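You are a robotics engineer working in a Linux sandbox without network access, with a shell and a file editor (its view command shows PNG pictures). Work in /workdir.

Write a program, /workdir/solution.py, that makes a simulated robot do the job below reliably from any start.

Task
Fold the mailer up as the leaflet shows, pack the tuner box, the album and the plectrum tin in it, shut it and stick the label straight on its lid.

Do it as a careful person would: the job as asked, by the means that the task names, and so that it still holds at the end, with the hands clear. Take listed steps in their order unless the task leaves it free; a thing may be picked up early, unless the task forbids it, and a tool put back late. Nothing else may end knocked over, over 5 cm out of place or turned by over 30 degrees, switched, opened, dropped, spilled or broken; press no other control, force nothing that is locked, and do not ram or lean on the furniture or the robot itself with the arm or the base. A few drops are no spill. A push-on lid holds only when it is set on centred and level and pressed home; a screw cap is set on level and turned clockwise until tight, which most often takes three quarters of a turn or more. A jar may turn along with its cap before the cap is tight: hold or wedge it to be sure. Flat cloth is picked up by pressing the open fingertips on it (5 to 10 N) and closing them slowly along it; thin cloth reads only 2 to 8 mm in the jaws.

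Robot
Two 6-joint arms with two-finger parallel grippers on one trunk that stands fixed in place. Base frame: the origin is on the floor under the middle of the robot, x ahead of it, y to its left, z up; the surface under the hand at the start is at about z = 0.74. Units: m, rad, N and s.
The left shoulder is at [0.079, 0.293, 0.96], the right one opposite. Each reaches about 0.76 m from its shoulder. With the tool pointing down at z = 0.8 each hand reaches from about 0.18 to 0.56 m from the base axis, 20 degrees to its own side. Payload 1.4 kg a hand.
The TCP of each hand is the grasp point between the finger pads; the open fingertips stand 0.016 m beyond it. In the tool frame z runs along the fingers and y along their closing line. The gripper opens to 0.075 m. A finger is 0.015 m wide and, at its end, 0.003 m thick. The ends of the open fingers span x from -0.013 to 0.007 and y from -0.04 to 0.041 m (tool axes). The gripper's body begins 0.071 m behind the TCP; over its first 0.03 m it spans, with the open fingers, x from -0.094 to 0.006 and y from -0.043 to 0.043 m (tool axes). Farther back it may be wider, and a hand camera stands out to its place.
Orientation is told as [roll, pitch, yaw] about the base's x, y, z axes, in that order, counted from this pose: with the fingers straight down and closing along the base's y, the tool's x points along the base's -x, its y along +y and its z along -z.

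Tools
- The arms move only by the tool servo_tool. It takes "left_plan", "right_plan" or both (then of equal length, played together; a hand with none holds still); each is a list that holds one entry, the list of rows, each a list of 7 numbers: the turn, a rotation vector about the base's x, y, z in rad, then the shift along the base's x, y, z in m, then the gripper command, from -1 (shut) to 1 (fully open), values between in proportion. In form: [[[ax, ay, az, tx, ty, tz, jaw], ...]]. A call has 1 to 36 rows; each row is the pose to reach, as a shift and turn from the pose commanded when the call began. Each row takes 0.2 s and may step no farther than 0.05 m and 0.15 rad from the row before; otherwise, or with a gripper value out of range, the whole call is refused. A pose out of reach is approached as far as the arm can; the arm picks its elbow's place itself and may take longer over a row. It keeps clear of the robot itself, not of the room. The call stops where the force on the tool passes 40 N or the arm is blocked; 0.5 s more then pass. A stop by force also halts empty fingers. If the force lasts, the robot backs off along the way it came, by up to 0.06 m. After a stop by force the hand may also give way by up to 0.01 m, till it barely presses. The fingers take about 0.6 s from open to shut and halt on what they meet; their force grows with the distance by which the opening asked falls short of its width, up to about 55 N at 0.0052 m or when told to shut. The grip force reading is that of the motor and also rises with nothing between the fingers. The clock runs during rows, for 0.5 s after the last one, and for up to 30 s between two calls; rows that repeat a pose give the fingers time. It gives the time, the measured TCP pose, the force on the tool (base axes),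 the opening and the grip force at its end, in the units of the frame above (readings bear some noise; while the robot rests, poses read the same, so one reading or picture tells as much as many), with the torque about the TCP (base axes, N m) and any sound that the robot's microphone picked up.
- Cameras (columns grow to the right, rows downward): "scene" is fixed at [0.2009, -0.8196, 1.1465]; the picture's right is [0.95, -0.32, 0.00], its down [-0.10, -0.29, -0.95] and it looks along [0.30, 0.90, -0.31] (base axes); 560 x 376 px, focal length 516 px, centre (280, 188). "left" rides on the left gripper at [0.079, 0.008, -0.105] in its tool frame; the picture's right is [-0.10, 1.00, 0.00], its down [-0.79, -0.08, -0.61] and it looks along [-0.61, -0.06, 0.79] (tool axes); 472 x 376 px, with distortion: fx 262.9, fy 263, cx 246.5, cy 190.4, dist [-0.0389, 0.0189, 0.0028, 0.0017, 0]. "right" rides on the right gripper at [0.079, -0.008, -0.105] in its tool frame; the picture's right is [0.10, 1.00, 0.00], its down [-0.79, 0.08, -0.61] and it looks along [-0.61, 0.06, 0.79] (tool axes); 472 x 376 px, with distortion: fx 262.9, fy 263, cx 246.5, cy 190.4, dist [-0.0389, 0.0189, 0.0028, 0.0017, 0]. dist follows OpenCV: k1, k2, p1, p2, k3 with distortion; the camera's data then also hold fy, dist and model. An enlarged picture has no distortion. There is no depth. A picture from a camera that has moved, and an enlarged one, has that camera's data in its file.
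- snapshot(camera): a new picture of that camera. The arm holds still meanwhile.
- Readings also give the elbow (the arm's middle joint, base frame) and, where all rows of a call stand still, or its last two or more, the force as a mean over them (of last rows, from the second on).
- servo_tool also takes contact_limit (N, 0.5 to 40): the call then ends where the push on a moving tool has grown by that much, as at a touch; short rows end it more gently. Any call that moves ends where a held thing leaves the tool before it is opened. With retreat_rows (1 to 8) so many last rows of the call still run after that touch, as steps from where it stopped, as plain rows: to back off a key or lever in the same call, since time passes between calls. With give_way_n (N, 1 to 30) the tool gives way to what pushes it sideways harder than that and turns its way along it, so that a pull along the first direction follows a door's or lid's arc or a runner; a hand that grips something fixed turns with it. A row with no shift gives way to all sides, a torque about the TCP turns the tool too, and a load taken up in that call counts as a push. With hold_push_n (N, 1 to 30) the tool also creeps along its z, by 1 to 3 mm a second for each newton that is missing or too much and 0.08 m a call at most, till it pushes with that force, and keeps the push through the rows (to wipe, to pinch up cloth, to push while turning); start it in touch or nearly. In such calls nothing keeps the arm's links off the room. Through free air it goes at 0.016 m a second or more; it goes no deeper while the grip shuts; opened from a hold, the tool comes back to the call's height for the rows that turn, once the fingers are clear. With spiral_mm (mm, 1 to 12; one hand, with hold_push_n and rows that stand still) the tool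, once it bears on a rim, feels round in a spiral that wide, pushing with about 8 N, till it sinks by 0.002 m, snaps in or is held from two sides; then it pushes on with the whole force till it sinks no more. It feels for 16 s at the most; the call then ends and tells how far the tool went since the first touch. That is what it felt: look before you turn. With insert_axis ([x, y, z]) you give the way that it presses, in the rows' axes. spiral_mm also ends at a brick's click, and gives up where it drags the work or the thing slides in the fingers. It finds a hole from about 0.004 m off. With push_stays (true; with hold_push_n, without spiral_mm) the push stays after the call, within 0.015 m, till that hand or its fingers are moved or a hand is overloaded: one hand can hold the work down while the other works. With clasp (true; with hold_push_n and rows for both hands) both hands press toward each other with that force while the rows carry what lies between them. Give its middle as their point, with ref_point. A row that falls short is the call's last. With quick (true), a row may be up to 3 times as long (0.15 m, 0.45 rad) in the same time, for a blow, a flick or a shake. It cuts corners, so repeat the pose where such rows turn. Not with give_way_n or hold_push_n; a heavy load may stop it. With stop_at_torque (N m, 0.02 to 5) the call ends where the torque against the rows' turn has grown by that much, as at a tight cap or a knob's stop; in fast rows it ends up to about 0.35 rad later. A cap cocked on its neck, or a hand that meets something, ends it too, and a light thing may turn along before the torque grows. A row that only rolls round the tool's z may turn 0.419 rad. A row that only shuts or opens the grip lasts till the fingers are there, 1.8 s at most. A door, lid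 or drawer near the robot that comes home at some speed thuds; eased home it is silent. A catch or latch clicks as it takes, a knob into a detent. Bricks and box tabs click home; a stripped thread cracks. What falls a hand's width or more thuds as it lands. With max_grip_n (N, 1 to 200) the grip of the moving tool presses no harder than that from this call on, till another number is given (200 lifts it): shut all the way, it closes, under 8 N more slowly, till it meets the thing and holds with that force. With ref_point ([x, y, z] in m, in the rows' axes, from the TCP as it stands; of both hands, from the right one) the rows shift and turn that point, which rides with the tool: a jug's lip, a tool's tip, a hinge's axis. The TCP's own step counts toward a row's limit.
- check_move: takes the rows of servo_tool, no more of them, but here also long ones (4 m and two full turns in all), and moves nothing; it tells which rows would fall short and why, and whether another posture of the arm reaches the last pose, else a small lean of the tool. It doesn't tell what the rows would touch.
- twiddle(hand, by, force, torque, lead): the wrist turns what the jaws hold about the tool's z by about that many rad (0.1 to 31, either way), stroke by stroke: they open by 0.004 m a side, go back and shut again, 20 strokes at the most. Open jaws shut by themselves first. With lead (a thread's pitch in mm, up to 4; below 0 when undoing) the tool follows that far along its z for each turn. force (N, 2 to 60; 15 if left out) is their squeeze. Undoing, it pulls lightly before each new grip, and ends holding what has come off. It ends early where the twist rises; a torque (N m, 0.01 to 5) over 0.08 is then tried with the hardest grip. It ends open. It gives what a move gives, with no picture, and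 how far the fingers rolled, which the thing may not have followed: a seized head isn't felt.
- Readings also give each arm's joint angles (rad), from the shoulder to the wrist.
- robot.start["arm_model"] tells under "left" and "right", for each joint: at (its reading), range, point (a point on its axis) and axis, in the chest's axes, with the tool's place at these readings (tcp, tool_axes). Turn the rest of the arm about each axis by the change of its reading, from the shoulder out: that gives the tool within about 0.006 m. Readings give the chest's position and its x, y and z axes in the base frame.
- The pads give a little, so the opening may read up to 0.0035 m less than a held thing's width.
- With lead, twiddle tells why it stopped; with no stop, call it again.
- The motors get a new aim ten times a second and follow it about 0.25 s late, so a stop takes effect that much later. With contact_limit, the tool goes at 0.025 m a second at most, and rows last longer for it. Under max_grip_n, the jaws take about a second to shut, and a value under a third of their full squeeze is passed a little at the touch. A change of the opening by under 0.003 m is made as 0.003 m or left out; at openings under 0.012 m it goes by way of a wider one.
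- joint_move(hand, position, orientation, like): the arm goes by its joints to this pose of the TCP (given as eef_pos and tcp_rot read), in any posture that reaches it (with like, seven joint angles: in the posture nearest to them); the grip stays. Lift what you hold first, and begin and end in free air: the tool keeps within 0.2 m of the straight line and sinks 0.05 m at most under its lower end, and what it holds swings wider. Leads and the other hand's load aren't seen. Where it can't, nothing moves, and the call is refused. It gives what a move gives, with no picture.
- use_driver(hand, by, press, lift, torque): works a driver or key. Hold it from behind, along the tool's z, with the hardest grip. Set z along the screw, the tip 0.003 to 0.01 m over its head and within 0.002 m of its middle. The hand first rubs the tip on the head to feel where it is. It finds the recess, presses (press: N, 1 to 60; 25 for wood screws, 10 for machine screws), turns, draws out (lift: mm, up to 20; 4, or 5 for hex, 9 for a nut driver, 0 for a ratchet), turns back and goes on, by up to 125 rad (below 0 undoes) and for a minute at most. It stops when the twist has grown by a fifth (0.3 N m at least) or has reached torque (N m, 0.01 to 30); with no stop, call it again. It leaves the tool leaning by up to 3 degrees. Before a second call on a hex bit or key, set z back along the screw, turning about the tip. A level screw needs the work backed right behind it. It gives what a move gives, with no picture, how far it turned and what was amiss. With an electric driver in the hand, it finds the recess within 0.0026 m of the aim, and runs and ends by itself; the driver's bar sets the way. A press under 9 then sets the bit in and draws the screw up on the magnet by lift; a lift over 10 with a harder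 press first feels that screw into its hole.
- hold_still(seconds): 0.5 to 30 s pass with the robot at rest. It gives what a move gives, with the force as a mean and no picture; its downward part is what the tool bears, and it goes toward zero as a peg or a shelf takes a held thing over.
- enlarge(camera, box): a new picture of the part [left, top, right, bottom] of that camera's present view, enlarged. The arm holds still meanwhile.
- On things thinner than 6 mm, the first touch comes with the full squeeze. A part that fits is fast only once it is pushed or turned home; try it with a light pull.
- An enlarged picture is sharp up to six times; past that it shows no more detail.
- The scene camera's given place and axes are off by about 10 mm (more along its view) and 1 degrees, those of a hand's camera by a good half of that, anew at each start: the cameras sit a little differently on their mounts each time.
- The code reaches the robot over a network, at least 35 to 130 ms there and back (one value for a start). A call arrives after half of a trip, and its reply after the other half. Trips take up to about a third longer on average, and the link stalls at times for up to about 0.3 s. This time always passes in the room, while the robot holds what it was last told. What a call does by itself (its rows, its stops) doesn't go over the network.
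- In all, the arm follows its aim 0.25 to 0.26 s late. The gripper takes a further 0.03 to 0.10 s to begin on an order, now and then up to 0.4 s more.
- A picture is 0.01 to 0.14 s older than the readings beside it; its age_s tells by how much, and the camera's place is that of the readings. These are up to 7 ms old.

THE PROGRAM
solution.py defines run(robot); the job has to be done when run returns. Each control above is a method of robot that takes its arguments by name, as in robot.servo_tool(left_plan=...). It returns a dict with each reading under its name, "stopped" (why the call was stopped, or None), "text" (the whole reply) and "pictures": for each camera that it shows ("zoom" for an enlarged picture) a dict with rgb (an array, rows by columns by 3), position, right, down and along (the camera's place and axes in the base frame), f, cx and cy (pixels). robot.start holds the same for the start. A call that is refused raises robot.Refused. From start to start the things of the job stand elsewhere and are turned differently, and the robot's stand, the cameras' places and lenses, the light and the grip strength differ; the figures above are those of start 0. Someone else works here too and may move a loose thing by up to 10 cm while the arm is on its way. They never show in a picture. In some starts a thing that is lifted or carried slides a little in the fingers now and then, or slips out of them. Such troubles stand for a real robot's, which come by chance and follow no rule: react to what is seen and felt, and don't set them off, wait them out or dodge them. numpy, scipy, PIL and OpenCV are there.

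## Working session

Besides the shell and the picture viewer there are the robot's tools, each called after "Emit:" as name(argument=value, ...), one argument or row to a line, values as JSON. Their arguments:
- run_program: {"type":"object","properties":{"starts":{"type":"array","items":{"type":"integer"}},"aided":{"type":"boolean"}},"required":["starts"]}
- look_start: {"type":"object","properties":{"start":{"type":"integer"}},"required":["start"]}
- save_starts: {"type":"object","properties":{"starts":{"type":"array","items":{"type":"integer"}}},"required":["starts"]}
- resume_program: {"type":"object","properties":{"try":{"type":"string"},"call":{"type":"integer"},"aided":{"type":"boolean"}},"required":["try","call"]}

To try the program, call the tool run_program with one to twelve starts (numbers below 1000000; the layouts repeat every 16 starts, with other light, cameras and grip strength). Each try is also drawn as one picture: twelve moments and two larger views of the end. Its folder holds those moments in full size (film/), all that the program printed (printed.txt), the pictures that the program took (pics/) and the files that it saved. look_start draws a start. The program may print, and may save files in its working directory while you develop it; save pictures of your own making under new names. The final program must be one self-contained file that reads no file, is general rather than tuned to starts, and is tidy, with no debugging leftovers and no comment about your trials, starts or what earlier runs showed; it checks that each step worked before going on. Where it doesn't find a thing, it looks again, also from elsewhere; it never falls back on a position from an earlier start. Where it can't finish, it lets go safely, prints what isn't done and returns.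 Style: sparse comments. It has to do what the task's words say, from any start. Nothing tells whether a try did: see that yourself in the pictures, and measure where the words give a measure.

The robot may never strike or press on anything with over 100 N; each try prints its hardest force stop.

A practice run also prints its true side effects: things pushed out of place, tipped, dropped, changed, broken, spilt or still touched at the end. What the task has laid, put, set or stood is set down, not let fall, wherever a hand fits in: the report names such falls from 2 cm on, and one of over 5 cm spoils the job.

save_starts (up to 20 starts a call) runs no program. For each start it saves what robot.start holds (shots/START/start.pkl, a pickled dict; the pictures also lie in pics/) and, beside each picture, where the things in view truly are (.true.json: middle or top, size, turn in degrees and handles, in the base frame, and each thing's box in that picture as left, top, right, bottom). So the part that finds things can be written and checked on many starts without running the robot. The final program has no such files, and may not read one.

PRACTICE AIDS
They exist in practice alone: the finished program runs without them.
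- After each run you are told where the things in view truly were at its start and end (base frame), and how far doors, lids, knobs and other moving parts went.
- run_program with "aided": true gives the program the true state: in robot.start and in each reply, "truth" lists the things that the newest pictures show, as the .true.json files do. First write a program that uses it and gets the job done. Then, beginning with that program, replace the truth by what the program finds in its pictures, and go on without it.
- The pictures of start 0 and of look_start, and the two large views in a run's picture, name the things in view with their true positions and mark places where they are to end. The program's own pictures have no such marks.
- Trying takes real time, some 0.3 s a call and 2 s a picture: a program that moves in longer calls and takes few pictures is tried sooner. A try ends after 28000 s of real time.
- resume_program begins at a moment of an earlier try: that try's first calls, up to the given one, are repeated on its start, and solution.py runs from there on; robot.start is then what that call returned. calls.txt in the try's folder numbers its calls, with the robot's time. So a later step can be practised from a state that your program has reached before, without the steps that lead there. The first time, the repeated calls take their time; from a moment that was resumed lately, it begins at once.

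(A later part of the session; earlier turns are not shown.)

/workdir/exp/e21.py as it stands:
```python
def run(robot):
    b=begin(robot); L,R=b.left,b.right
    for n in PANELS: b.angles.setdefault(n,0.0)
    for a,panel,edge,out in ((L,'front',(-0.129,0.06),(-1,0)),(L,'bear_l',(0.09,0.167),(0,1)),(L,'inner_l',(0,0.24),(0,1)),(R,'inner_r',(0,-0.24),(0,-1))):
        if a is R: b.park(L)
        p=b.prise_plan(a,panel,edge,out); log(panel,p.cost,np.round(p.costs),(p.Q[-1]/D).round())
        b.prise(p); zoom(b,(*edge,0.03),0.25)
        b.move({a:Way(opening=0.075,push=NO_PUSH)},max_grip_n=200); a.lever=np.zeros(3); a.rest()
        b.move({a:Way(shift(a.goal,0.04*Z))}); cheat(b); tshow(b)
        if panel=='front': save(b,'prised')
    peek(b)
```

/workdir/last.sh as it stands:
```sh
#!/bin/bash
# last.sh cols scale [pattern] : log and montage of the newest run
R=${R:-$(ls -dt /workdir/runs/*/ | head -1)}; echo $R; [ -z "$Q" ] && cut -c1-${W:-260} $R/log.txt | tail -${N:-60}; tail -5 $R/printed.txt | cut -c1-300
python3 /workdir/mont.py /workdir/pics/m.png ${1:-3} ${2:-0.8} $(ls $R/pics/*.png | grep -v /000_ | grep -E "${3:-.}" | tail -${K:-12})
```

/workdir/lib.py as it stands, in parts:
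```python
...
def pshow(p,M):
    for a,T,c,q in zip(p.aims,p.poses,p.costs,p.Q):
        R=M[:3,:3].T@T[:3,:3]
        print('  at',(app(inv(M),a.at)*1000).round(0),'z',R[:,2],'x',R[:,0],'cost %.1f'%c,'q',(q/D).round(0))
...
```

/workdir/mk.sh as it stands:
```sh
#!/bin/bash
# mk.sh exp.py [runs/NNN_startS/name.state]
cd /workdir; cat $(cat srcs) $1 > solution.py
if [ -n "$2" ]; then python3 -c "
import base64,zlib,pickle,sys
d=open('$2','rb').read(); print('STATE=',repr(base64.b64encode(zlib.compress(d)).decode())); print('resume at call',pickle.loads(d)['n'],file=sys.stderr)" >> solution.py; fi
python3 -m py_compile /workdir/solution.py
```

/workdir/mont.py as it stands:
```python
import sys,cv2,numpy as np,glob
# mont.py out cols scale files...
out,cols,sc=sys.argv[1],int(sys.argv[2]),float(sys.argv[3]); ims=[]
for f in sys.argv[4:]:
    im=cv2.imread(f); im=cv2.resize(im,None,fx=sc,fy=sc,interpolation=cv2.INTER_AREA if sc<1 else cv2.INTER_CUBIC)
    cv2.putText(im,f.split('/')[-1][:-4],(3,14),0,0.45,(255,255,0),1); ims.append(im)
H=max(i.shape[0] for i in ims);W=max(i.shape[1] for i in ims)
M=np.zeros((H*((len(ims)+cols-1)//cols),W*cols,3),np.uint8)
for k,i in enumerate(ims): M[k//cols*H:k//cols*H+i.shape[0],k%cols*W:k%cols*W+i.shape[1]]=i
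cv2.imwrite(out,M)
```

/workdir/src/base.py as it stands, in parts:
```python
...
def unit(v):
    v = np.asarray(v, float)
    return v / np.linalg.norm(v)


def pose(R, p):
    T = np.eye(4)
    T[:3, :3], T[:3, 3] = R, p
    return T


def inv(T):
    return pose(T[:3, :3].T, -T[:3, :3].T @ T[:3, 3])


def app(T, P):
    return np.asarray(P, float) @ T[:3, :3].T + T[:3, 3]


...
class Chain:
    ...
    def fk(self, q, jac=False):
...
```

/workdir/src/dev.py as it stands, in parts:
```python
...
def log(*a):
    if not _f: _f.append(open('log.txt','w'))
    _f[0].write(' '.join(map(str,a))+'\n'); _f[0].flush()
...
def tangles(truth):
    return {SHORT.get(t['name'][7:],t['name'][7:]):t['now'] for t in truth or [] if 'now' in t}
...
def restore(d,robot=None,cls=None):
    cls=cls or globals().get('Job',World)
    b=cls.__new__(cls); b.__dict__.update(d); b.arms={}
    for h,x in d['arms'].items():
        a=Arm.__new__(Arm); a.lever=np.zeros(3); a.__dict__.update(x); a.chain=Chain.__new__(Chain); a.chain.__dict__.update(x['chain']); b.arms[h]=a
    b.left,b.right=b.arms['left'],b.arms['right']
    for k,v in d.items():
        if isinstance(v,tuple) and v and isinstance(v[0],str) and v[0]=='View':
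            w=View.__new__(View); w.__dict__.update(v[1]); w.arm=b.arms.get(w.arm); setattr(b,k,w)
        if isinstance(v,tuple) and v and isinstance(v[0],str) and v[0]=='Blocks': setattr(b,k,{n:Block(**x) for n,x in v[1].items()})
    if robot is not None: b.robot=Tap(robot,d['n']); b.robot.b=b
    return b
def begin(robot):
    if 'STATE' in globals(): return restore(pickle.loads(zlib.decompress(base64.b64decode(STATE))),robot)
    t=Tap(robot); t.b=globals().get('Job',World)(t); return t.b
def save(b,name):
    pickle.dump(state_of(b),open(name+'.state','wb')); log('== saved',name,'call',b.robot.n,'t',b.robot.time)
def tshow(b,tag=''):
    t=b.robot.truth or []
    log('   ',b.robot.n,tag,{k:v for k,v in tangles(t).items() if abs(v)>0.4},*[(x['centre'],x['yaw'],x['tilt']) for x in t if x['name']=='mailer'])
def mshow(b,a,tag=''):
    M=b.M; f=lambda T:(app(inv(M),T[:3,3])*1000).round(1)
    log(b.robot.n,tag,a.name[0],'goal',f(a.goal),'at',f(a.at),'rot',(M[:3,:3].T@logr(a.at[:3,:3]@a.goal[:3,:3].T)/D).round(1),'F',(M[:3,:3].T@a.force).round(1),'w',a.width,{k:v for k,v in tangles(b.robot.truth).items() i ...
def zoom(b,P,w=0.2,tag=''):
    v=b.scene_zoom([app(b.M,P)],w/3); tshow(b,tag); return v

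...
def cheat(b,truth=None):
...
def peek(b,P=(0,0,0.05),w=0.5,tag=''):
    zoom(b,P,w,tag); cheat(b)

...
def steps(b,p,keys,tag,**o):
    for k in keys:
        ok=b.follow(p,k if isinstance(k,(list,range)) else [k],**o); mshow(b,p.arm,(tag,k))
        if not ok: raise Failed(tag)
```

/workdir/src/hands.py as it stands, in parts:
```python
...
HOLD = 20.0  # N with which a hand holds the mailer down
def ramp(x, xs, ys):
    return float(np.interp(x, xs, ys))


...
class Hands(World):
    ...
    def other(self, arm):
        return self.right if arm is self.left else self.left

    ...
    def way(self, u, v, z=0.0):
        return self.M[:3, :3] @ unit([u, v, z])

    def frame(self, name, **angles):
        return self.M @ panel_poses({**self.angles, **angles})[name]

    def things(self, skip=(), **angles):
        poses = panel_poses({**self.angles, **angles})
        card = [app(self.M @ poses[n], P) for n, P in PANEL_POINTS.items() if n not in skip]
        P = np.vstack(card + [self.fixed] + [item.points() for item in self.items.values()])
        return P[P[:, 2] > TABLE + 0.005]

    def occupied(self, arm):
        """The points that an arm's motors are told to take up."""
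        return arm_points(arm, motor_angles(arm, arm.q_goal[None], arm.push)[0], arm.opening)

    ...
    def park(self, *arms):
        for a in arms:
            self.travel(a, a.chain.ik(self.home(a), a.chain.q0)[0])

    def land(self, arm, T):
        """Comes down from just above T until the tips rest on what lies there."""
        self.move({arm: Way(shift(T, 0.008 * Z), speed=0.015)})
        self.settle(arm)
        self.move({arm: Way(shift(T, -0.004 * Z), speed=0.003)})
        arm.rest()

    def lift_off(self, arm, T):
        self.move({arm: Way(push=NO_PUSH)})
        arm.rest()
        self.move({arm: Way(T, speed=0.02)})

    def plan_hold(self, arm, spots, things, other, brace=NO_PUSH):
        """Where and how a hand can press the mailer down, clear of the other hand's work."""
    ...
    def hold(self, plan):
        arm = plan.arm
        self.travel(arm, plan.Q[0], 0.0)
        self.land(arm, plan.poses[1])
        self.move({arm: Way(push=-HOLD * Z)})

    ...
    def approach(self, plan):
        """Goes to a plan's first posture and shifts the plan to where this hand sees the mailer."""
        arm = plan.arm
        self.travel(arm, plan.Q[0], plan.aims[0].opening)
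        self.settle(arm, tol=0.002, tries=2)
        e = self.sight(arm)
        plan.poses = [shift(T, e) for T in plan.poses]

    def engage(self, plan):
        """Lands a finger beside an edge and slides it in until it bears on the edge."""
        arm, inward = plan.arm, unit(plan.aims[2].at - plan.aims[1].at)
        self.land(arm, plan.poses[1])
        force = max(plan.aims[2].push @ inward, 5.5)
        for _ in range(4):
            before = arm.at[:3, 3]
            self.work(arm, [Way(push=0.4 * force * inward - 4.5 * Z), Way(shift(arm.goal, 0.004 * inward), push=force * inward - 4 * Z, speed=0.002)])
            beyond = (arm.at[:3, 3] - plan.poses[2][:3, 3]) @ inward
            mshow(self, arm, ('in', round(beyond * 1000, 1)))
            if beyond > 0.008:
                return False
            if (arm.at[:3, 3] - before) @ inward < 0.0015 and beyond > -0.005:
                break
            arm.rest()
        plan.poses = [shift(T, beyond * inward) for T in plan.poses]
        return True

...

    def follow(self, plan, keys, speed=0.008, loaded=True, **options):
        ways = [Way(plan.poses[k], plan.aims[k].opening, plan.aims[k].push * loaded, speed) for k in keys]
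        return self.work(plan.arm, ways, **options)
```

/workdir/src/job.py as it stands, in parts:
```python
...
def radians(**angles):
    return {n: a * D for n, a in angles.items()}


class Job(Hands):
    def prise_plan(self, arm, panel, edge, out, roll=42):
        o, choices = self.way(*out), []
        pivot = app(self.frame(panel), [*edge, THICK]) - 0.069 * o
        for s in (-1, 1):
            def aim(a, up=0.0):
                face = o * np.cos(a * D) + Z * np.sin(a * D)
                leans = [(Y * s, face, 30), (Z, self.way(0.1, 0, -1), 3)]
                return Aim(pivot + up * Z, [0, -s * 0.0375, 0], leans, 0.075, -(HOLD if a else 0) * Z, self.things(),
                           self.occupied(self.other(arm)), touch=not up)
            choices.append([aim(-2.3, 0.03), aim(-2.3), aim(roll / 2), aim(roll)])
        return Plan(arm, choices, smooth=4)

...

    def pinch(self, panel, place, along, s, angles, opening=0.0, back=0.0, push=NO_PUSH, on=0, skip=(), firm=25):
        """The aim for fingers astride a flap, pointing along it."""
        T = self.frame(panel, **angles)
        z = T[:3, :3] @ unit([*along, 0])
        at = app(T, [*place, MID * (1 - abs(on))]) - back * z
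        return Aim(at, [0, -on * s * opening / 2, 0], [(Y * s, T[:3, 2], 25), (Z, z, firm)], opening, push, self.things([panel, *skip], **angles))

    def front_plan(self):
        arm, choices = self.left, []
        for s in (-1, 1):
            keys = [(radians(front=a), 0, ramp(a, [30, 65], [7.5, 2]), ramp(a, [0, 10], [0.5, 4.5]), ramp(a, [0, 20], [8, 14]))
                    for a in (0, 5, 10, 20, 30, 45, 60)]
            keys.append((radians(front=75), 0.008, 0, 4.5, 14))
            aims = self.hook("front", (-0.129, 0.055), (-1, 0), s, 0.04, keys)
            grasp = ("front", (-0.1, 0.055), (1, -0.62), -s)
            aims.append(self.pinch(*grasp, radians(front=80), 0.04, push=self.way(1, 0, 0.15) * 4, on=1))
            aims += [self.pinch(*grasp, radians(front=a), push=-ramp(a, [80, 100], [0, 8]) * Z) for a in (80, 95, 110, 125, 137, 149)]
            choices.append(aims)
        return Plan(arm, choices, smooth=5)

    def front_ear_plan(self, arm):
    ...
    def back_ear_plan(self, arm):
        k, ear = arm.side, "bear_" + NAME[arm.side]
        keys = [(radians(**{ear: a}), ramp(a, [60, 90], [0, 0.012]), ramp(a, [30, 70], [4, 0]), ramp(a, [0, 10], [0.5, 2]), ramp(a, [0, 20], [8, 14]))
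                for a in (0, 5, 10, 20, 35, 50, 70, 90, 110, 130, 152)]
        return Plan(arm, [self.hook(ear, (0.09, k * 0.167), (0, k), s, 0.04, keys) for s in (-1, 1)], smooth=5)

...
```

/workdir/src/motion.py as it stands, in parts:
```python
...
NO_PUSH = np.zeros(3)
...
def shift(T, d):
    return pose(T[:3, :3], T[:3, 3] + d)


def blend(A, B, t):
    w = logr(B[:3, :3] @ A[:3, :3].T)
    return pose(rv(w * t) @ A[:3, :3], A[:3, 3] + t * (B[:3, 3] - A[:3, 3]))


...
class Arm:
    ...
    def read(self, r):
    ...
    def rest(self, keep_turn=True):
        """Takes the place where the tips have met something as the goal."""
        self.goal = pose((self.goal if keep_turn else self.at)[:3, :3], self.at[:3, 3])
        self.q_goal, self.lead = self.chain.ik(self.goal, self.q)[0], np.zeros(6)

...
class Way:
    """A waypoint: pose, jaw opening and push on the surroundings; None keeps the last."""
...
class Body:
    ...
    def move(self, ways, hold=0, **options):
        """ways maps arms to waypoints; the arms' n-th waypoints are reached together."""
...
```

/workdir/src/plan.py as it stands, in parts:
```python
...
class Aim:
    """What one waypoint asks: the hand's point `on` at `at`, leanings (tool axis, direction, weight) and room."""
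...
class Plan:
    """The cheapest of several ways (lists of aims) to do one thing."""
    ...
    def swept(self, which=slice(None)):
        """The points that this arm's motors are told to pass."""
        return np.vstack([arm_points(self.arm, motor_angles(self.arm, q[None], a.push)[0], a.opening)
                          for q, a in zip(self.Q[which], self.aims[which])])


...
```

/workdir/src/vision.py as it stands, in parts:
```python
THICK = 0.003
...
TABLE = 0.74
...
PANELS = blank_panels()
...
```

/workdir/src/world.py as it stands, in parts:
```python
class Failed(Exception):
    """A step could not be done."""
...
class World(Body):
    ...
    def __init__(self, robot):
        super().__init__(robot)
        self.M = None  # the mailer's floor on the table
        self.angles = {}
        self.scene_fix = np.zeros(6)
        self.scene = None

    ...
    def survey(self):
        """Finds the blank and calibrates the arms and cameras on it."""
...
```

View /workdir/start0/pics/000_scene.png

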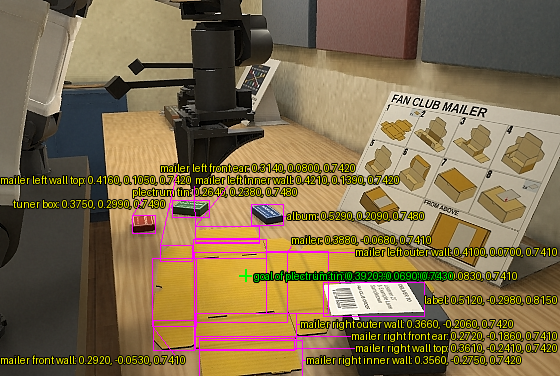

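```bash
cd /workdir; cut -c1-200 runs/030_start3/log.txt | head -50; head -14 runs/030_start3/trace.txt | cut -c1-220
```

```text
front 19.226617282487865 [0. 1. 2. 6.] [ 38.  54.  84.  69.  56. -56.]
   travel left 11 0.041
   sight left 0.87 [-3.5 -2.9  2.6]
41 down l goal [-102.9   57.2    0.6] at [-101.5   53.3    1.2] rot [-1.  -0.2 -0.2] F [-1.1  1.9 17.5] w 0.0749 {}
42 shut l goal [-102.9   57.2    0.6] at [-100.4   53.2    0.9] rot [-0.9 -0.8  0.4] F [-1.5 -0.6 19.5] w 0.0608 {}
   grip 10.8
43 roll l goal [-98.5  53.2  12.5] at [-94.6  54.    9.5] rot [ 0.3 -0.4 -0.3] F [-2.   1.6 19. ] w 0.0508 {'front': 2.4}
44 roll l goal [-93.1  53.   21.5] at [-77.9  54.8   5.9] rot [-0.  -3.7 -1.2] F [-1.5  0.7 17.5] w 0.0151 {'front': 2.5}
    45  {'front': 2.5} ([0.36, -0.008, 0.742], -90.0, 0)
    47  {'front': 2.5} ([0.36, -0.008, 0.742], -90.0, 0)
== saved prised call 47 t 77.5
bear_l 13.950369518458846 [0. 0. 1. 5.] [ 41.  59.  71.  58. 135.  35.]
   travel left 8 0.076
   sight left 0.76 [ 0.5  0.7 -1.4]
55 down l goal [ 90.1 135.8  -4.5] at [ 93.2 134.8  -2.8] rot [-0.5 -0.9 -0.3] F [-1.1  0.5 17.8] w 0.0749 {'front': 2.5}
56 shut l goal [ 90.1 135.8  -4.5] at [ 92.8 133.8  -2.7] rot [-0.7 -0.7 -0.3] F [-2.5  1.3 19.2] w 0.0659 {'front': 2.6}
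   grip 11.7
57 roll l goal [ 92.9 131.7   9.9] at [ 92.8 128.6  11.5] rot [-0.9  0.3  0.1] F [-0.6  2.5 21. ] w 0.0644 {'bear_l': 26.1, 'front': 2.6}
58 roll l goal [ 93.1 125.8  19.9] at [ 93.2 122.7  21.9] rot [-0.4  0.3 -0.1] F [-1.9  4.7 21.7] w 0.0583 {'bear_l': 47.4, 'front': 2.6}
    59  {'bear_l': 47.4, 'front': 2.6} ([0.359, -0.006, 0.742], -91.0, 0)
    61  {'bear_l': 16.8, 'front': 2.6} ([0.359, -0.006, 0.741], -91.0, 0)
inner_l 14.505123703988321 [0. 0. 1. 5.] [ 39.  42. 106.  45. 132.  36.]
   travel left 6 0.034
   sight left 0.67 [-6.7  0.5  0.7]
71 down l goal [-11.6 208.8  -3.1] at [ -8.3 208.5  -2.5] rot [-0.1 -0.2 -0.3] F [ 1.7 -1.8 20.3] w 0.0749 {'bear_l': 16.8, 'front': 2.6}
72 shut l goal [-11.6 208.8  -3.1] at [ -8.2 208.1  -2.6] rot [-0.3 -0.5 -0.2] F [ 1.6 -0.1 19.8] w 0.0659 {'top_l': 0.6, 'bear_l': 16.8, 'front': 2.6}
   grip 11.5
73 roll l goal [ -8.1 206.   10. ] at [ -8.3 203.3   9.8] rot [-1.5  0.8  0. ] F [-1.4  2.7 21.1] w 0.0652 {'inner_l': 12.6, 'top_l': 11.7, 'bear_l': 16.8, 'front': 2.6}
74 roll l goal [ -7.9 200.1  19.9] at [ -8.1 196.7  20.4] rot [-0.9  0.4  0.1] F [-0.   3.9 22.8] w 0.059 {'inner_l': 47.0, 'top_l': 1.3, 'bear_l': 16.8, 'front': 2.6}
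    75  {'inner_l': 47.0, 'top_l': 1.2, 'bear_l': 16.8, 'front': 2.6} ([0.359, -0.005, 0.742], -91.0, 0)
    77  {'inner_l': 18.8, 'bear_l': 16.8, 'front': 2.6} ([0.359, -0.005, 0.742], -91.0, 0)
   travel left 7 0.038
inner_r 16.932635696658654 [0. 1. 1. 5.] [ 42.  35. 119.  32. 137.  36.]
   travel right 8 0.035
   sight right 0.58 [ 1.5 -0.2 -0.2]
88 down r goal [  -1.8 -209.7    1.7] at [  -0.1 -209.     2.8] rot [0.2 0.2 0.2] F [ 2.3 -0.3 19.1] w 0.0749 {'top_r': 0.5, 'front': 2.6, 'inner_l': 18.8}
89 shut r goal [  -1.8 -209.7    1.7] at [  -0.5 -205.8    2.1] rot [1.2 0.2 0.2] F [ 1.4  0.2 19.5] w 0.0655 {'front': 2.6, 'inner_l': 18.8}
   grip 11.9
90 roll r goal [  -0.2 -203.7   14.3] at [   1.  -200.4   15.8] rot [ 0.7  0.1 -0.3] F [-1.3 -4.  24.2] w 0.0648 {'inner_r': 13.2, 'top_r': 11.6, 'front': 2.7, 'inner_l': 18.8}
91 roll r goal [   0.1 -197.9   24.1] at [   1.9 -193.8   26.7] rot [ 0.5 -0.8 -0.1] F [-2.1 -3.6 24. ] w 0.0616 {'inner_r': 40.9, 'top_r': 6.1, 'front': 2.7, 'inner_l': 18.8}
    92  {'inner_r': 41.0, 'top_r': 6.0, 'front': 2.7, 'inner_l': 18.8} ([0.359, -0.005, 0.742], -91.0, 0)
    94  {'inner_r': 15.6, 'top_r': 0.8, 'front': 2.7, 'inner_l': 18.8} ([0.359, -0.005, 0.742], -91.0, 0)
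    95  {'inner_r': 15.6, 'top_r': 0.8, 'front': 2.7, 'inner_l': 18.8} ([0.359, -0.005, 0.742], -91.0, 0)
32 l goal [-97.5  60.   31.5] at [-98.1  62.6  30.7] cmd [-83.5  40.2  28. ] push [0. 0. 0.] F [-1.9  1.8  0.1] w 0.0749 q [ 59.9  37.  104.6  46.1  96.8 -30. ] {}
33 l goal [-97.5  60.   31.5] at [-95.1  58.3  30.7] cmd [-83.4  38.   28.6] push [0. 0. 0.] F [-0.6  1.8  0.5] w 0.0749 q [ 60.   37.  104.2  45.4  97.1 -30.2] {}
34 l goal [-97.5  60.   31.5] at [-98.1  62.9  29.1] cmd [-93.   53.3  41.8] push [0. 0. 0.] F [ 1.1 -1.6 -1.3] w 0.0749 q [ 60.   37.1 104.8  45.7  97.1 -30.2] {}
36 l goal [-100.9   57.    12.6] at [-101.4   62.4   11.1] cmd [-96.2  49.   11.6] push [0. 0. 0.] F [-0.5  1.7  0.2] w 0.0749 q [ 60.5  41.9 102.3  46.2  97.2 -29. ] {}
37 l goal [-100.9   57.    12.6] at [-101.8   58.7   13.2] cmd [-91.   35.2  29.2] push [0. 0. 0.] F [-0.8  1.6 -2.1] w 0.0749 q [ 61.1  41.8 101.8  46.5  97.6 -28.7] {}
38 l goal [-100.9   57.    12.6] at [-100.    53.8   13.7] cmd [-85.5  25.7  24.7] push [0. 0. 0.] F [-0.1 -0.4  0.5] w 0.0749 q [ 61.   41.9 101.1  46.3  97.1 -28.5] {}
39 l goal [-100.9   57.    12.6] at [-101.6   56.    11.4] cmd [-92.2  40.3  17.8] push [0. 0. 0.] F [ 0.8 -1.8 -1. ] w 0.0749 q [ 61.   41.9 101.9  45.7  96.9 -29. ] {}
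40 l goal [-100.9   57.     0.6] at [-102.9   57.2    0.6] cmd [-98.9  51.6 -11. ] push [0. 0. 0.] F [-0.7 -0.5  2. ] w 0.0749 q [ 61.1  43.2 102.5  43.9  96.9 -29.2] {}
41 l goal [-102.9   57.2    0.6] at [-101.5   53.3    1.2] cmd [-113.    30.5  -40.3] push [  0.   0. -20.] F [-1.1  1.9 17.5] w 0.0749 q [ 61.2  43.  102.4  43.3  96.8 -29. ] {}
42 l goal [-102.9   57.2    0.6] at [-100.4   53.2    0.9] cmd [-113.    30.5  -40.3] push [  0.   0. -20.] F [-1.5 -0.6 19.5] w 0.0608 q [ 61.2  43.1 102.3  43.1  97.3 -28.4] {}
43 l goal [-98.5  53.2  12.5] at [-94.6  54.    9.5] cmd [-76.7  33.7 -38.2] push [  2.  -0. -20.] F [-2.   1.6 19. ] w 0.0508 q [ 50.1  47.9  91.6  56.5  76.9 -43.1] {'front': 2.4}
44 l goal [-93.1  53.   21.5] at [-77.9  54.8   5.9] cmd [-30.8  44.2 -47.9] push [  4.  -0. -20.] F [-1.5  0.7 17.5] w 0.0151 q [ 38.5  55.4  83.5  64.4  58.1 -55.4] {'front': 2.5}
46 l goal [-93.1  53.   21.5] at [-100.7   55.1   26.4] cmd [-85.6  45.3  21.2] push [0. 0. 0.] F [ 1.3 -0.6  4.5] w 0.0745 q [ 38.5  55.5  82.9  71.   53.6 -55.8] {'front': 2.5}
47 l goal [-100.7   55.1   66.4] at [-94.4  50.   70.4] cmd [-87.3  43.7  83.8] push [0. 0. 0.] F [ 1.4 -0.3 -0.1] w 0.0749 q [ 38.9  47.1  84.5  72.9  54.3 -55.2] {'front': 2.5}
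```

```bash
cd /workdir; python3 - <<'E'
import re
s=open('src/hands.py').read()
a=s.index('    def engage(self'); b=s.index('    def follow(self')
s=s[:a]+s[b:]
open('src/hands.py','w').write(s)
s=open('src/job.py').read()
a=s.index('    def prise_plan'); b=s.index('    def pinch(self')
new='''    def prise_plan(self, arm, panel, edge, out):
        o, choices = self.way(*out), []
        pivot = app(self.frame(panel), [*edge, 0]) - 0.0705 * o
        pivot[2] = TABLE + THICK
        for s in (-1, 1):
            def aim(a, up=0.0):
                leans = [(Y * s, o * np.cos(a * D) + Z * np.sin(a * D), 30), (Z, self.way(0.1, 0, -1), 3)]
                return Aim(pivot + up * Z, [0, -s * 0.0375, 0], leans, 0.075, -(HOLD if a else 0) * Z, self.things(),
                           self.occupied(self.other(arm)), touch=not up)
            choices.append([aim(-2.3, 0.03), aim(-2.3), aim(22), aim(44)])
        return Plan(arm, choices, smooth=4)

    def prise(self, arm, panel, edge, out):
        """Starts a flat flap: one finger stands beyond its crease, the other is squeezed on its edge and rolled up."""
        plan = self.prise_plan(arm, panel, edge, out)
        far, inward, offset = plan.aims[0].on, -self.way(*out), 0.0
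        for _ in range(4):
            poses = self.approach(plan)
            self.land(arm, shift(poses[1], offset * inward))
            arm.lever = 0.4 * far
            self.move({arm: [Way(push=-HOLD * Z), Way(push=3.5 * inward - HOLD * Z)]}); mshow(self, arm, 'down')
            self.move({arm: Way(opening=0.0)}, hold=3, max_grip_n=10); mshow(self, arm, 'shut')
            caught = arm.width
            if caught > 0.06:
                arm.rest()
                on = unit(far) * caught / 2
                pivot, arm.lever = app(arm.goal, on), 1.2 * on
                turns = [blend(poses[k], poses[k + 1], t)[:3, :3] for k in (1, 2) for t in (0.25, 0.5, 0.75, 1)]
                self.move({arm: [Way(pose(R, pivot - R @ on)) for R in turns]}, hold=3); mshow(self, arm, 'roll')
            held = arm.width > 0.052 and caught > 0.06
            self.move({arm: Way(opening=0.075, push=NO_PUSH)}, max_grip_n=200)
            arm.lever = np.zeros(3)
            arm.rest()
            self.move({arm: Way(shift(arm.goal, 0.03 * Z))})
            if held:
                self.angles[panel] = 17 * D
                return
            offset += 0.003 if 0.052 < caught < 0.064 else -0.003
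        raise Failed("a flap could not be lifted")

    def hook(self, panel, edge, out, s, opening, keys):
        """Aims for one finger that takes a raised flap by its edge and swings it up.

        A key is (hinge angles, how far the tip is past the edge, force along the flap, force across it, undercut)."""
        o, lean, aims = self.way(*out), self.way(0.1, 0, -1), []
        for angles, depth, along, across, undercut in keys:
            T = self.frame(panel, **angles)
            face = o * np.cos(undercut * D) - Z * np.sin(undercut * D)
            by_tip = face @ T[:3, :3] @ [*out, 0] < 0
            at = app(T, [*(np.array(edge) - depth * by_tip * np.array(out)), 0])
            on = [0, s * opening / 2, -depth * (not by_tip)]
            leans = [(Y * s, face, ramp(T[2, 2], [0.3, 0.9], [8, 20])), (Z, lean, 4)]
            if not aims:
                aims = [Aim(at + 0.009 * o + up * Z, on, leans, opening, things=self.things(), touch=not up) for up in (0.035, 0)]
            aims.append(Aim(at, on, leans, opening, T[:3, :3] @ [*(-along * np.array(out)), across], self.things([panel], **angles)))
        return aims

'''
s=s[:a]+new+s[b:]
a=s.index('            keys = [(radians(front=a), 0,'); b=s.index('            aims = self.hook("front"')
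s=s[:a]+'''            now = self.angles["front"] / D
            keys = [(radians(front=a), 0.011, ramp(a, [30, 65], [6, 2]), ramp(a, [now, now + 10], [0.5, 4.5]), 14)
                    for a in (now, now + 10, 42, 58, 78)]
'''+s[b:]
a=s.index('        keys = [(radians(**{ear: a}), ramp'); b=s.index('        return Plan(arm, [self.hook(ear')
s=s[:a]+'''        now = self.angles[ear] / D
        keys = [(radians(**{ear: a}), ramp(a, [60, 110], [0.011, 0.02]), ramp(a, [30, 70], [3, 0]), ramp(a, [now, now + 10], [0.5, 2]), 20)
                for a in (now, now + 10, 48, 70, 90, 110, 130, 152)]
'''+s[b:]
open('src/job.py','w').write(s)
s=open('src/hands.py').read()
s=s.replace('''        """Goes to a plan's first posture and shifts the plan to where this hand sees the mailer."""''','''        """Goes to a plan's first posture and gives its poses, shifted to where this hand sees the mailer."""''')
s=s.replace('''        plan.poses = [shift(T, e) for T in plan.poses]
''','''        plan.poses = [shift(arm.chain.fk(q), e) for q in plan.Q]
        return plan.poses
''')
open('src/hands.py','w').write(s)
s=open('src/dev.py').read()
s=s.replace('''    if robot is not None: b.robot=Tap''','''    for n in PANELS: b.angles.setdefault(n,0.0)
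    if robot is not None: b.robot=Tap''')
open('src/dev.py','w').write(s)
s=open('src/world.py').read()
s=s.replace("        self.angles = {}\n","        self.angles = dict.fromkeys(PANELS, 0.0)\n")
open('src/world.py','w').write(s)
E
cat > exp/e22.py <<'E'
def run(robot):
    b=begin(robot); L,R=b.left,b.right
    b.prise(L,'front',(-0.129,0.06),(-1,0)); tshow(b)
    p=b.front_plan(); log(np.round(p.costs))
    h=b.plan_hold(R,[(0.03,-0.03)],b.things(front=90*D),p.swept(slice(0,9)),b.way(-1,0)*5); log(p.cost,h.cost)
    b.approach(p); b.hold(h); save(b,'held')
    steps(b,p,[1,2,[3,4],[5,6]],'hook',speed=0.006); peek(b); assert b.angles['front']>0.8
    steps(b,p,[7,8],'grasp'); b.move({L:Way()},hold=3); peek(b)
    b.lift_off(R,h.poses[0]); b.park(R)
    steps(b,p,[9,10,11,12,13],'over',speed=0.005); peek(b,(-0.05,0,0.03),0.4); save(b,'over')
    b.robot.hold_still(seconds=10); tshow(b)
    steps(b,p,[[12,11,10],9],'back',speed=0.008)
    b.move({L:Way(opening=0.035,push=NO_PUSH)},hold=3); b.move({L:Way(shift(L.goal,-0.06*L.goal[:3,2]))}); peek(b); save(b,'front'); assert b.angles['front']>1
    p=b.front_ear_plan(L)
    h=b.plan_hold(R,[(0.045,-0.03),(0.045,-0.06),(0.045,-0.09)],b.things(),p.swept(),b.way(0,1)*2); log(np.round(p.costs),h.cost,h.choice)
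    b.approach(p); b.hold(h)
    steps(b,p,[1,2],'grasp'); b.move({L:Way()},hold=3); peek(b)
    steps(b,p,[[3,4],[5,6],[7,8],9],'roll'); peek(b,(-0.05,0.05,0.03),0.4)
    b.robot.hold_still(seconds=3)
    steps(b,p,[[8,7,6]],'roll'); b.move({L:Way(opening=0.03)},hold=3); steps(b,p,[10],'off',speed=0.02); peek(b); save(b,'fear')
E
cat > t.py <<'E'
from lay import *
b=restore(pickle.load(open('runs/023_start3/survey.state','rb'))); b.angles['front']=17*D
p=b.front_plan(); pshow(p,b.M)
b.angles['front']=85*D
for a in (b.left,b.right):
    p=b.front_ear_plan(a); pshow(p,b.M)
E
python3 t.py; ./mk.sh exp/e22.py runs/023_start3/survey.state
```

```text
  at [-136.   55.   53.] z [ 0.17  0.04 -0.99] x [-0.03  1.    0.04] cost 3.2 q [ 64.  26. 117.  35. 100. -25.]
  at [-136.   55.   18.] z [ 0.16  0.03 -0.99] x [-0.03  1.    0.03] cost 3.4 q [ 64.  31. 119.  27.  99. -26.]
  at [-127.   55.   18.] z [ 0.23  0.   -0.97] x [-0.  1.  0.] cost 0.3 q [ 64.  30. 122.  23. 102. -27.]
  at [-123.   55.   29.] z [ 0.23 -0.05 -0.97] x [ 0.01  1.   -0.04] cost 0.4 q [ 63.  26. 124.  21. 101. -29.]
  at [-114.   55.   42.] z [ 0.23 -0.11 -0.97] x [ 0.03  0.99 -0.11] cost 0.5 q [ 61.  22. 126.  20.  98. -32.]
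  at [-101.   55.   54.] z [ 0.22 -0.21 -0.95] x [ 0.05  0.98 -0.2 ] cost 1.0 q [ 57.  18. 128.  17.  94. -36.]
  at [-79.  55.  52.] z [ 0.21 -0.34 -0.92] x [ 0.07  0.94 -0.33] cost 2.1 q [ 51.  14. 132.  11.  87. -41.]
  at [-74.  55.  34.] z [ 0.15 -0.51 -0.85] x [ 0.09  0.86 -0.5 ] cost 0.3 q [ 44.  15. 139.  -2.  74. -46.]
  at [-72.  55.  34.] z [ 0.13 -0.51 -0.85] x [ 0.09  0.86 -0.51] cost 0.6 q [ 46.  14. 142.  -4.  74. -44.]
  at [-64.  55.  35.] z [-0.08 -0.52 -0.85] x [-0.05  0.85 -0.52] cost 0.0 q [ 39.  21. 129.  13.  63. -47.]
  at [-55.  55.  33.] z [-0.29 -0.52 -0.8 ] x [-0.18  0.85 -0.49] cost 0.0 q [ 33.  33. 112.  32.  53. -51.]
  at [-47.  55.  29.] z [-0.49 -0.53 -0.7 ] x [-0.3   0.85 -0.43] cost 0.0 q [ 29.  47.  94.  53.  46. -57.]
  at [-42.  55.  24.] z [-0.62 -0.53 -0.58] x [-0.39  0.85 -0.36] cost 0.0 q [ 27.  61.  76.  72.  41. -62.]
  at [-38.  55.  19.] z [-0.7  -0.55 -0.46] x [-0.47  0.83 -0.29] cost 2.0 q [ 25.  73.  60.  88.  37. -67.]
  at [-74. 146.  84.] z [ 0.08 -0.03 -1.  ] x [-0.05 -1.    0.03] cost 2.7 q [ 28.   0. 139.  36.  90. 114.]
  at [-69. 146.  34.] z [ 0.08 -0.03 -1.  ] x [-0.05 -1.    0.03] cost 2.2 q [ 28.  10. 143.  22.  91. 114.]
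  at [-69. 146.  34.] z [ 0.08 -0.03 -1.  ] x [-0.05 -1.    0.03] cost 2.2 q [ 28.  10. 143.  22.  91. 114.]
  at [-55. 144.  35.] z [ 0.09 -0.   -1.  ] x [-0.34 -0.94 -0.03] cost 0.0 q [ 27.  14. 136.  25.  92.  97.]
  at [-40. 134.  36.] z [ 0.09  0.   -1.  ] x [-0.7  -0.71 -0.06] cost 0.0 q [ 28.  20. 127.  29.  92.  72.]
  at [-31. 119.  37.] z [ 0.09  0.   -1.  ] x [-0.94 -0.34 -0.08] cost 0.0 q [ 31.  26. 118.  32.  93.  50.]
  at [-29. 104.  37.] z [ 0.09 -0.   -1.  ] x [-1.    0.03 -0.09] cost 0.0 q [ 35.  29. 112.  35.  93.  33.]
  at [-31.  90.  37.] z [ 0.09 -0.   -1.  ] x [-0.92  0.37 -0.08] cost 0.0 q [ 40.  32. 108.  36.  93.  17.]
  at [-39.  78.  37.] z [ 0.09 -0.   -1.  ] x [-0.74  0.67 -0.06] cost 0.0 q [ 44.  33. 107.  37.  93.   1.]
  at [-50.  69.  36.] z [ 0.09  0.   -1.  ] x [-0.47  0.88 -0.04] cost 0.0 q [ 49.  32. 108.  37.  94. -14.]
  at [-33. 104.  87.] z [ 0.09 -0.   -1.  ] x [-1.    0.04 -0.09] cost 0.0 q [ 36.  23. 108.  45.  93.  33.]
  at [ -74. -146.   84.] z [ 0.08  0.04 -1.  ] x [-0.06  1.    0.03] cost 3.5 q [ 26.  -2. 141.  36.  90. 113.]
  at [ -69. -146.   34.] z [ 0.08  0.04 -1.  ] x [-0.06  1.    0.03] cost 2.9 q [ 25.   8. 145.  21.  90. 113.]
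  at [ -69. -146.   34.] z [ 0.08  0.04 -1.  ] x [-0.06  1.    0.03] cost 2.9 q [ 25.   8. 145.  21.  90. 113.]
  at [ -55. -144.   35.] z [ 0.09  0.   -1.  ] x [-0.34  0.94 -0.03] cost 0.0 q [ 25.  13. 138.  25.  92.  96.]
  at [ -40. -134.   36.] z [ 0.09 -0.   -1.  ] x [-0.7   0.71 -0.06] cost 0.0 q [ 26.  19. 129.  28.  92.  72.]
  at [ -31. -119.   37.] z [ 0.09 -0.   -1.  ] x [-0.94  0.34 -0.08] cost 0.0 q [ 29.  24. 121.  31.  93.  50.]
  at [ -29. -104.   37.] z [ 0.09  0.   -1.  ] x [-1.   -0.03 -0.09] cost 0.0 q [ 34.  27. 115.  34.  93.  32.]
  at [-31. -90.  37.] z [ 0.09  0.   -1.  ] x [-0.92 -0.37 -0.08] cost 0.0 q [ 38.  30. 111.  35.  93.  17.]
  at [-39. -78.  37.] z [ 0.09  0.   -1.  ] x [-0.74 -0.67 -0.06] cost 0.0 q [ 43.  31. 110.  36.  93.   1.]
  at [-50. -69.  36.] z [ 0.09 -0.   -1.  ] x [-0.47 -0.88 -0.04] cost 0.0 q [ 47.  31. 111.  35.  94. -14.]
  at [ -33. -104.   87.] z [ 0.09  0.   -1.  ] x [-1.   -0.04 -0.09] cost 0.0 q [ 34.  21. 111.  44.  93.  33.]resume at call 31
```

Emit:
resume_program(
  try="023_start3",
  call=31,
  aided=true,
)

```text
start 3: the program crashed; ended at 152 s after 54 calls; force stops 0; side effects: none; picture: runs/031_start3/film.png
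truly, at the start (base frame, m): mailer middle [0.364, -0.008, 0.741], turned -90.0 degrees; tuner box middle [0.432, 0.293, 0.749], turned 22.0 degrees; mailer inside top [0.368, -0.008, 0.743], turned -90.0 degrees; album middle [0.573, 0.24, 0.748], turned 86.0 degrees; plectrum tin middle [0.256, 0.31, 0.748], turned -111.0 degrees; label middle [0.484, -0.266, 0.815], turned -97.0 degrees; mailer front wall middle [0.266, -0.007, 0.741], turned to 0.0 degrees (shut 90.0, open 0.0); mailer right front ear middle [0.266, -0.142, 0.741], turned to -0.0 degrees (shut 90.0, open 0.0); mailer left inner wall middle [0.365, 0.201, 0.741], turned to 0.0 degrees (shut 90.0, open 0.0); mailer right outer wall middle [0.362, -0.148, 0.741], turned to 0.0 degrees (shut 90.0, open 0.0); mailer left wall top middle [0.365, 0.167, 0.741], turned to 0.0 degrees (shut 90.0, open 0.0); mailer right wall top middle [0.362, -0.183, 0.741], turned to 0.0 degrees (shut 90.0, open 0.0); mailer left outer wall middle [0.365, 0.132, 0.741], turned to 0.0 degrees (shut 90.0, open 0.0); mailer left front ear middle [0.268, 0.128, 0.741], turned to -0.0 degrees (shut 90.0, open 0.0); mailer right inner wall middle [0.362, -0.217, 0.741], turned to 0.0 degrees (shut 90.0, open 0.0); mailer back wall middle [0.462, -0.009, 0.741], turned to -0.0 degrees (shut 90.0, open 0.0)
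truly, at the end (base frame, m): mailer middle [0.358, -0.012, 0.742], turned -90.0 degrees; tuner box middle [0.432, 0.293, 0.749], turned 22.0 degrees; mailer inside top [0.362, -0.011, 0.743], turned -90.0 degrees; album middle [0.573, 0.24, 0.748], turned 86.0 degrees; plectrum tin middle [0.256, 0.31, 0.748], turned -111.0 degrees; label middle [0.484, -0.266, 0.815], turned -97.0 degrees; mailer front wall middle [0.261, -0.012, 0.746], turned to 8.7 degrees (shut 90.0, open 0.0); mailer left front ear middle [0.261, 0.123, 0.746], turned to -0.0 degrees (shut 90.0, open 0.0); mailer left outer wall middle [0.357, 0.128, 0.742], turned to 0.1 degrees (shut 90.0, open 0.0); mailer left wall top middle [0.357, 0.163, 0.742], turned to -0.1 degrees (shut 90.0, open 0.0); mailer left inner wall middle [0.357, 0.198, 0.742], turned to -0.0 degrees (shut 90.0, open 0.0); mailer back wall middle [0.456, -0.011, 0.742], turned to -0.1 degrees (shut 90.0, open 0.0); mailer left back ear middle [0.454, 0.124, 0.742], turned to 0.1 degrees (shut 90.0, open 0.0); mailer right front ear middle [0.262, -0.147, 0.746], turned to -0.0 degrees (shut 90.0, open 0.0); mailer right outer wall middle [0.359, -0.152, 0.742], turned to 0.4 degrees (shut 90.0, open 0.0); mailer right inner wall middle [0.359, -0.221, 0.742], turned to -0.0 degrees (shut 90.0, open 0.0)
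truly, parts that move: mailer front wall turns from 90 (shut) to 0 (open) degrees: 0 at the start, 0 to 8.7 on the way, 8.7 at the end; mailer right front ear turns from 90 (shut) to 0 (open) degrees: -0 at the start, -0 to -0 on the way, -0 at the end; mailer left inner wall turns from 90 (shut) to 0 (open) degrees: 0 at the start, 0 to 0 on the way, -0 at the end; mailer right outer wall turns from 90 (shut) to 0 (open) degrees: 0 at the start, 0 to 0.4 on the way, 0.4 at the end; mailer left wall top turns from 90 (shut) to 0 (open) degrees: 0 at the start, -0.1 to 0 on the way, -0.1 at the end; mailer right wall top turns from 90 (shut) to 0 (open) degrees: 0 at the start, 0 to 0 on the way, 0 at the end; mailer left outer wall turns from 90 (shut) to 0 (open) degrees: 0 at the start, 0 to 0.3 on the way, 0.1 at the end; mailer left front ear turns from 90 (shut) to 0 (open) degrees: -0 at the start, -0 to -0 on the way, -0 at the end
Traceback (most recent call last):
  File "solution.py", line 1284, in run
    b.prise(L,'front',(-0.129,0.06),(-1,0)); tshow(b)
    ~~~~~~~^^^^^^^^^^^^^^^^^^^^^^^^^^^^^^^^
  File "solution.py", line 1095, in prise
    raise Failed("a flap could not be lifted")
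<run_path>.Failed: a flap could not be lifted
```

```bash
cd /workdir; N=70 W=190 ./last.sh 3 0.8 zoom
```

```text
/workdir/runs/031_start3/
   travel left 11 0.042
   sight left 0.88 [-3.  -2.1  2.6]
39 down l goal [-96.9  54.    0.2] at [-95.   51.4   1.1] rot [-1.1 -0.7  0.2] F [-3.2  2.9 19.2] w 0.0749 {}
40 shut l goal [-96.9  54.    0.2] at [-94.7  51.3   1.1] rot [-1.  -0.7  0.2] F [-3.9  2.3 19. ] w 0.0713 {}
41 roll l goal [-85.3  51.   26.1] at [-61.2  51.7   2.8] rot [-1.1 -5.9 -1.8] F [ 0.4 -0.3 13.6] w 0.0004 {'front': 4.3}
   travel left 5 0.047
   sight left 0.83 [-5.2 -3.3  4.1]
53 down l goal [-104.    57.3    0.6] at [-102.3   54.8    0.9] rot [-0.5 -0.5 -0. ] F [-4.3  1.  17.3] w 0.0749 {'front': 4.3}
54 shut l goal [-104.    57.3    0.6] at [-100.4   54.4    1.1] rot [-0.5 -0.8 -0.1] F [-4.1  0.1 19.3] w 0.0655 {'front': 4.2}
55 roll l goal [-91.8  54.1  24.1] at [-74.2  55.3   7.8] rot [-0.5 -4.2 -1.3] F [-2.   1.3 17.7] w 0.0184 {'front': 5.7}
   travel left 5 0.046
   sight left 0.88 [-7.6 -3.7  3.8]
67 down l goal [-109.2   54.8    0.8] at [-107.1   52.4    1.3] rot [-0.8 -0.5 -0.2] F [-3.7  1.5 17. ] w 0.0749 {'front': 5.7}
68 shut l goal [-109.2   54.8    0.8] at [-105.1   52.     1.1] rot [-0.8 -0.9 -0.3] F [-2.9  0.3 20.2] w 0.0634 {'front': 5.5}
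69 roll l goal [-96.8  51.8  23.4] at [-73.1  52.7   2. ] rot [-1.3 -6.  -1.7] F [-1.3  0.3 15.1] w 0.0 {'front': 5.4}
   travel left 5 0.045
   sight left 0.37 [ -8.1  -3.9 -10.2]
81 down l goal [-106.    55.6   -1. ] at [-104.    54.5    1.1] rot [-0.4 -0.7 -0.3] F [-2.9  2.2 19.8] w 0.0749 {'front': 5.4}
82 shut l goal [-106.    55.6   -1. ] at [-103.5   54.4    1. ] rot [-0.4 -0.7 -0.3] F [-4.4  1.4 19.4] w 0.068 {'front': 5.4}
83 roll l goal [-94.5  54.1  24.9] at [-75.8  55.6   6.5] rot [-1.  -4.7 -1.4] F [-2.2  1.2 16.4] w 0.0126 {'front': 8.7}
    b.prise(L,'front',(-0.129,0.06),(-1,0)); tshow(b)
    ~~~~~~~^^^^^^^^^^^^^^^^^^^^^^^^^^^^^^^^
  File "solution.py", line 1095, in prise
    raise Failed("a flap could not be lifted")
<run_path>.Failed: a flap could not be lifted
```

```bash
cd /workdir; cat > exp/e23.py <<'E'
def trial(b,arm,plan,grip,down,bias,off=0.0):
    far,inward=plan.aims[0].on,b.way(1,0)
    poses=b.approach(plan); b.land(arm,shift(poses[1],off*inward)); arm.lever=0.4*far
    b.move({arm:[Way(push=-down*Z),Way(push=bias*inward-down*Z)]})
    b.move({arm:Way(opening=0.0)},hold=3,max_grip_n=grip); mshow(b,arm,'shut'); arm.rest()
    on=unit(far)*arm.width/2; pivot,arm.lever=app(arm.goal,on),1.2*on
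    for k in (1,2):
        for t in (0.25,0.5,0.75,1):
            R=blend(poses[k],poses[k+1],t)[:3,:3]
            b.move({arm:Way(pose(R,pivot-R@on))})
            T=inv(b.M)@arm.at; w=unit(far)*arm.width/2
            log('  roll %.0f'%(np.arcsin(-(T[:3,:3]@unit(far))[2])/D),'far',(app(T,w)*1000).round(1),'near',(app(T,-w)*1000).round(1),'w',arm.width,b.reply['left_grip_force'],'F',arm.force,tangles(b.robot.truth)['front'])
            if k==1 and t==0.75: zoom(b,(-0.1,0.06,0.02),0.1)
            if arm.width<0.045: break
        if arm.width<0.045: break
    b.move({arm:Way(opening=0.075,push=NO_PUSH)},max_grip_n=200); arm.lever=np.zeros(3); arm.rest()
    b.move({arm:Way(shift(arm.goal,0.03*Z))}); cheat(b); tshow(b)
def run(robot):
    b=begin(robot); L,R=b.left,b.right
    for grip,down,bias in ((10,20,3.5),(18,26,3.5)):
        trial(b,L,b.prise_plan(L,'front',(-0.129,0.06),(-1,0)),grip,down,bias)
E
./mk.sh exp/e23.py runs/023_start3/survey.state
```

```text
resume at call 31
```

Emit:
resume_program(
  try="023_start3",
  call=31,
  aided=true,
)

```text
start 3: the program ran to its end; ended at 105 s after 36 calls; force stops 0; side effects: none; picture: runs/032_start3/film.png
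truly, at the start (base frame, m): mailer middle [0.364, -0.008, 0.741], turned -90.0 degrees; tuner box middle [0.432, 0.293, 0.749], turned 22.0 degrees; mailer inside top [0.368, -0.008, 0.743], turned -90.0 degrees; album middle [0.573, 0.24, 0.748], turned 86.0 degrees; plectrum tin middle [0.256, 0.31, 0.748], turned -111.0 degrees; label middle [0.484, -0.266, 0.815], turned -97.0 degrees; mailer front wall middle [0.266, -0.007, 0.741], turned to 0.0 degrees (shut 90.0, open 0.0); mailer right front ear middle [0.266, -0.142, 0.741], turned to -0.0 degrees (shut 90.0, open 0.0); mailer left inner wall middle [0.365, 0.201, 0.741], turned to 0.0 degrees (shut 90.0, open 0.0); mailer right outer wall middle [0.362, -0.148, 0.741], turned to 0.0 degrees (shut 90.0, open 0.0); mailer left wall top middle [0.365, 0.167, 0.741], turned to 0.0 degrees (shut 90.0, open 0.0); mailer right wall top middle [0.362, -0.183, 0.741], turned to 0.0 degrees (shut 90.0, open 0.0); mailer left outer wall middle [0.365, 0.132, 0.741], turned to 0.0 degrees (shut 90.0, open 0.0); mailer left front ear middle [0.268, 0.128, 0.741], turned to -0.0 degrees (shut 90.0, open 0.0); mailer right inner wall middle [0.362, -0.217, 0.741], turned to 0.0 degrees (shut 90.0, open 0.0); mailer back wall middle [0.462, -0.009, 0.741], turned to -0.0 degrees (shut 90.0, open 0.0)
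truly, at the end (base frame, m): mailer middle [0.359, -0.008, 0.742], turned -90.0 degrees; tuner box middle [0.432, 0.293, 0.749], turned 22.0 degrees; mailer inside top [0.363, -0.008, 0.743], turned -90.0 degrees; album middle [0.573, 0.24, 0.748], turned 86.0 degrees; plectrum tin middle [0.256, 0.31, 0.748], turned -111.0 degrees; label middle [0.484, -0.266, 0.815], turned -97.0 degrees; mailer front wall middle [0.261, -0.008, 0.743], turned to 3.6 degrees (shut 90.0, open 0.0); mailer left front ear middle [0.263, 0.127, 0.743], turned to 0.0 degrees (shut 90.0, open 0.0); mailer left outer wall middle [0.359, 0.132, 0.742], turned to 0.2 degrees (shut 90.0, open 0.0); mailer left wall top middle [0.359, 0.167, 0.742], turned to -0.0 degrees (shut 90.0, open 0.0); mailer left inner wall middle [0.359, 0.201, 0.742], turned to -0.0 degrees (shut 90.0, open 0.0); mailer right front ear middle [0.262, -0.143, 0.743], turned to -0.0 degrees (shut 90.0, open 0.0); mailer back wall middle [0.457, -0.008, 0.742], turned to -0.0 degrees (shut 90.0, open 0.0); mailer left back ear middle [0.456, 0.126, 0.742], turned to 0.0 degrees (shut 90.0, open 0.0); mailer right outer wall middle [0.359, -0.148, 0.742], turned to 0.1 degrees (shut 90.0, open 0.0); mailer right inner wall middle [0.359, -0.217, 0.742], turned to -0.0 degrees (shut 90.0, open 0.0)
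truly, parts that move: mailer front wall turns from 90 (shut) to 0 (open) degrees: 0 at the start, 0 to 18 on the way, 3.6 at the end; mailer right front ear turns from 90 (shut) to 0 (open) degrees: -0 at the start, -0 to -0 on the way, -0 at the end; mailer left inner wall turns from 90 (shut) to 0 (open) degrees: 0 at the start, 0 to 0 on the way, -0 at the end; mailer right outer wall turns from 90 (shut) to 0 (open) degrees: 0 at the start, 0 to 0.1 on the way, 0.1 at the end; mailer left wall top turns from 90 (shut) to 0 (open) degrees: 0 at the start, 0 to 0 on the way, -0 at the end; mailer right wall top turns from 90 (shut) to 0 (open) degrees: 0 at the start, 0 to 0 on the way, 0 at the end; mailer left outer wall turns from 90 (shut) to 0 (open) degrees: 0 at the start, 0 to 0.2 on the way, 0.2 at the end; mailer left front ear turns from 90 (shut) to 0 (open) degrees: -0 at the start, -0 to -0 on the way, 0 at the end
```

```bash
cd /workdir; N=70 W=190 ./last.sh 2 1 zoom
```

```text
/workdir/runs/032_start3/
   travel left 11 0.042
   sight left 0.92 [-3.7 -2.8  2.1]
42 shut l goal [-102.1   58.     0.5] at [-98.3  55.8   1.1] rot [-0.6 -0.9  0.4] F [-2.9  1.5 19.9] w 0.0662 {}
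  roll 4 far [-66.3  56.    1.9] near [-130.2   55.5    6.7] w 0.0641 12.2 F [-5.1  3.5 15.1] 6.9
  roll 9 far [-66.1  56.    1.5] near [-129.4   55.5   11.8] w 0.0641 11.1 F [-5.6  1.8 20. ] 11.9
  roll 15 far [-66.1  56.1   1.1] near [-127.5   55.6   18. ] w 0.0637 9.4 F [-5.   1.4 21. ] 17.8
    46  {'front': 18.0} ([0.362, -0.008, 0.741], -90.0, 0)
  roll 21 far [-67.2  55.6   1.3] near [-109.9   56.3   17.6] w 0.0457 0.0 F [-3.7  1.7 17.5] 2.8
  roll 24 far [-67.7  55.6   1. ] near [-96.   55.9  13.6] w 0.031 0.2 F [-2.8  2.2 17.8] 2.8
    50  {'front': 2.8} ([0.36, -0.008, 0.742], -90.0, 0)
   travel left 5 0.025
   sight left 0.82 [-2.4 -2.8  1.4]
60 shut l goal [-98.4  53.   -0.3] at [-95.1  50.1   1.2] rot [-1.1 -0.8 -0.1] F [-5.3  1.4 25.6] w 0.0691 {'front': 2.8}
  roll 4 far [-60.7  49.4   2. ] near [-129.3   49.4    7.1] w 0.0688 16.0 F [-4.4  1.4 25.8] 9.9
  roll 9 far [-60.5  49.6   1.9] near [-127.9   49.8   13.1] w 0.0684 14.7 F [-4.8  1.3 27.8] 15.5
  roll 15 far [-60.8  49.1   1.9] near [-110.9   49.5   15.2] w 0.0518 0.0 F [-1.4  0.9 25.5] 3.6
    64  {'front': 3.6} ([0.359, -0.008, 0.741], -90.0, 0)
  roll 18 far [-60.3  49.4   1.8] near [-93.2  50.2  12.6] w 0.0346 0.1 F [-2.7  1.  23.9] 3.6
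    67  {'front': 3.6} ([0.359, -0.008, 0.742], -90.0, 0)
```

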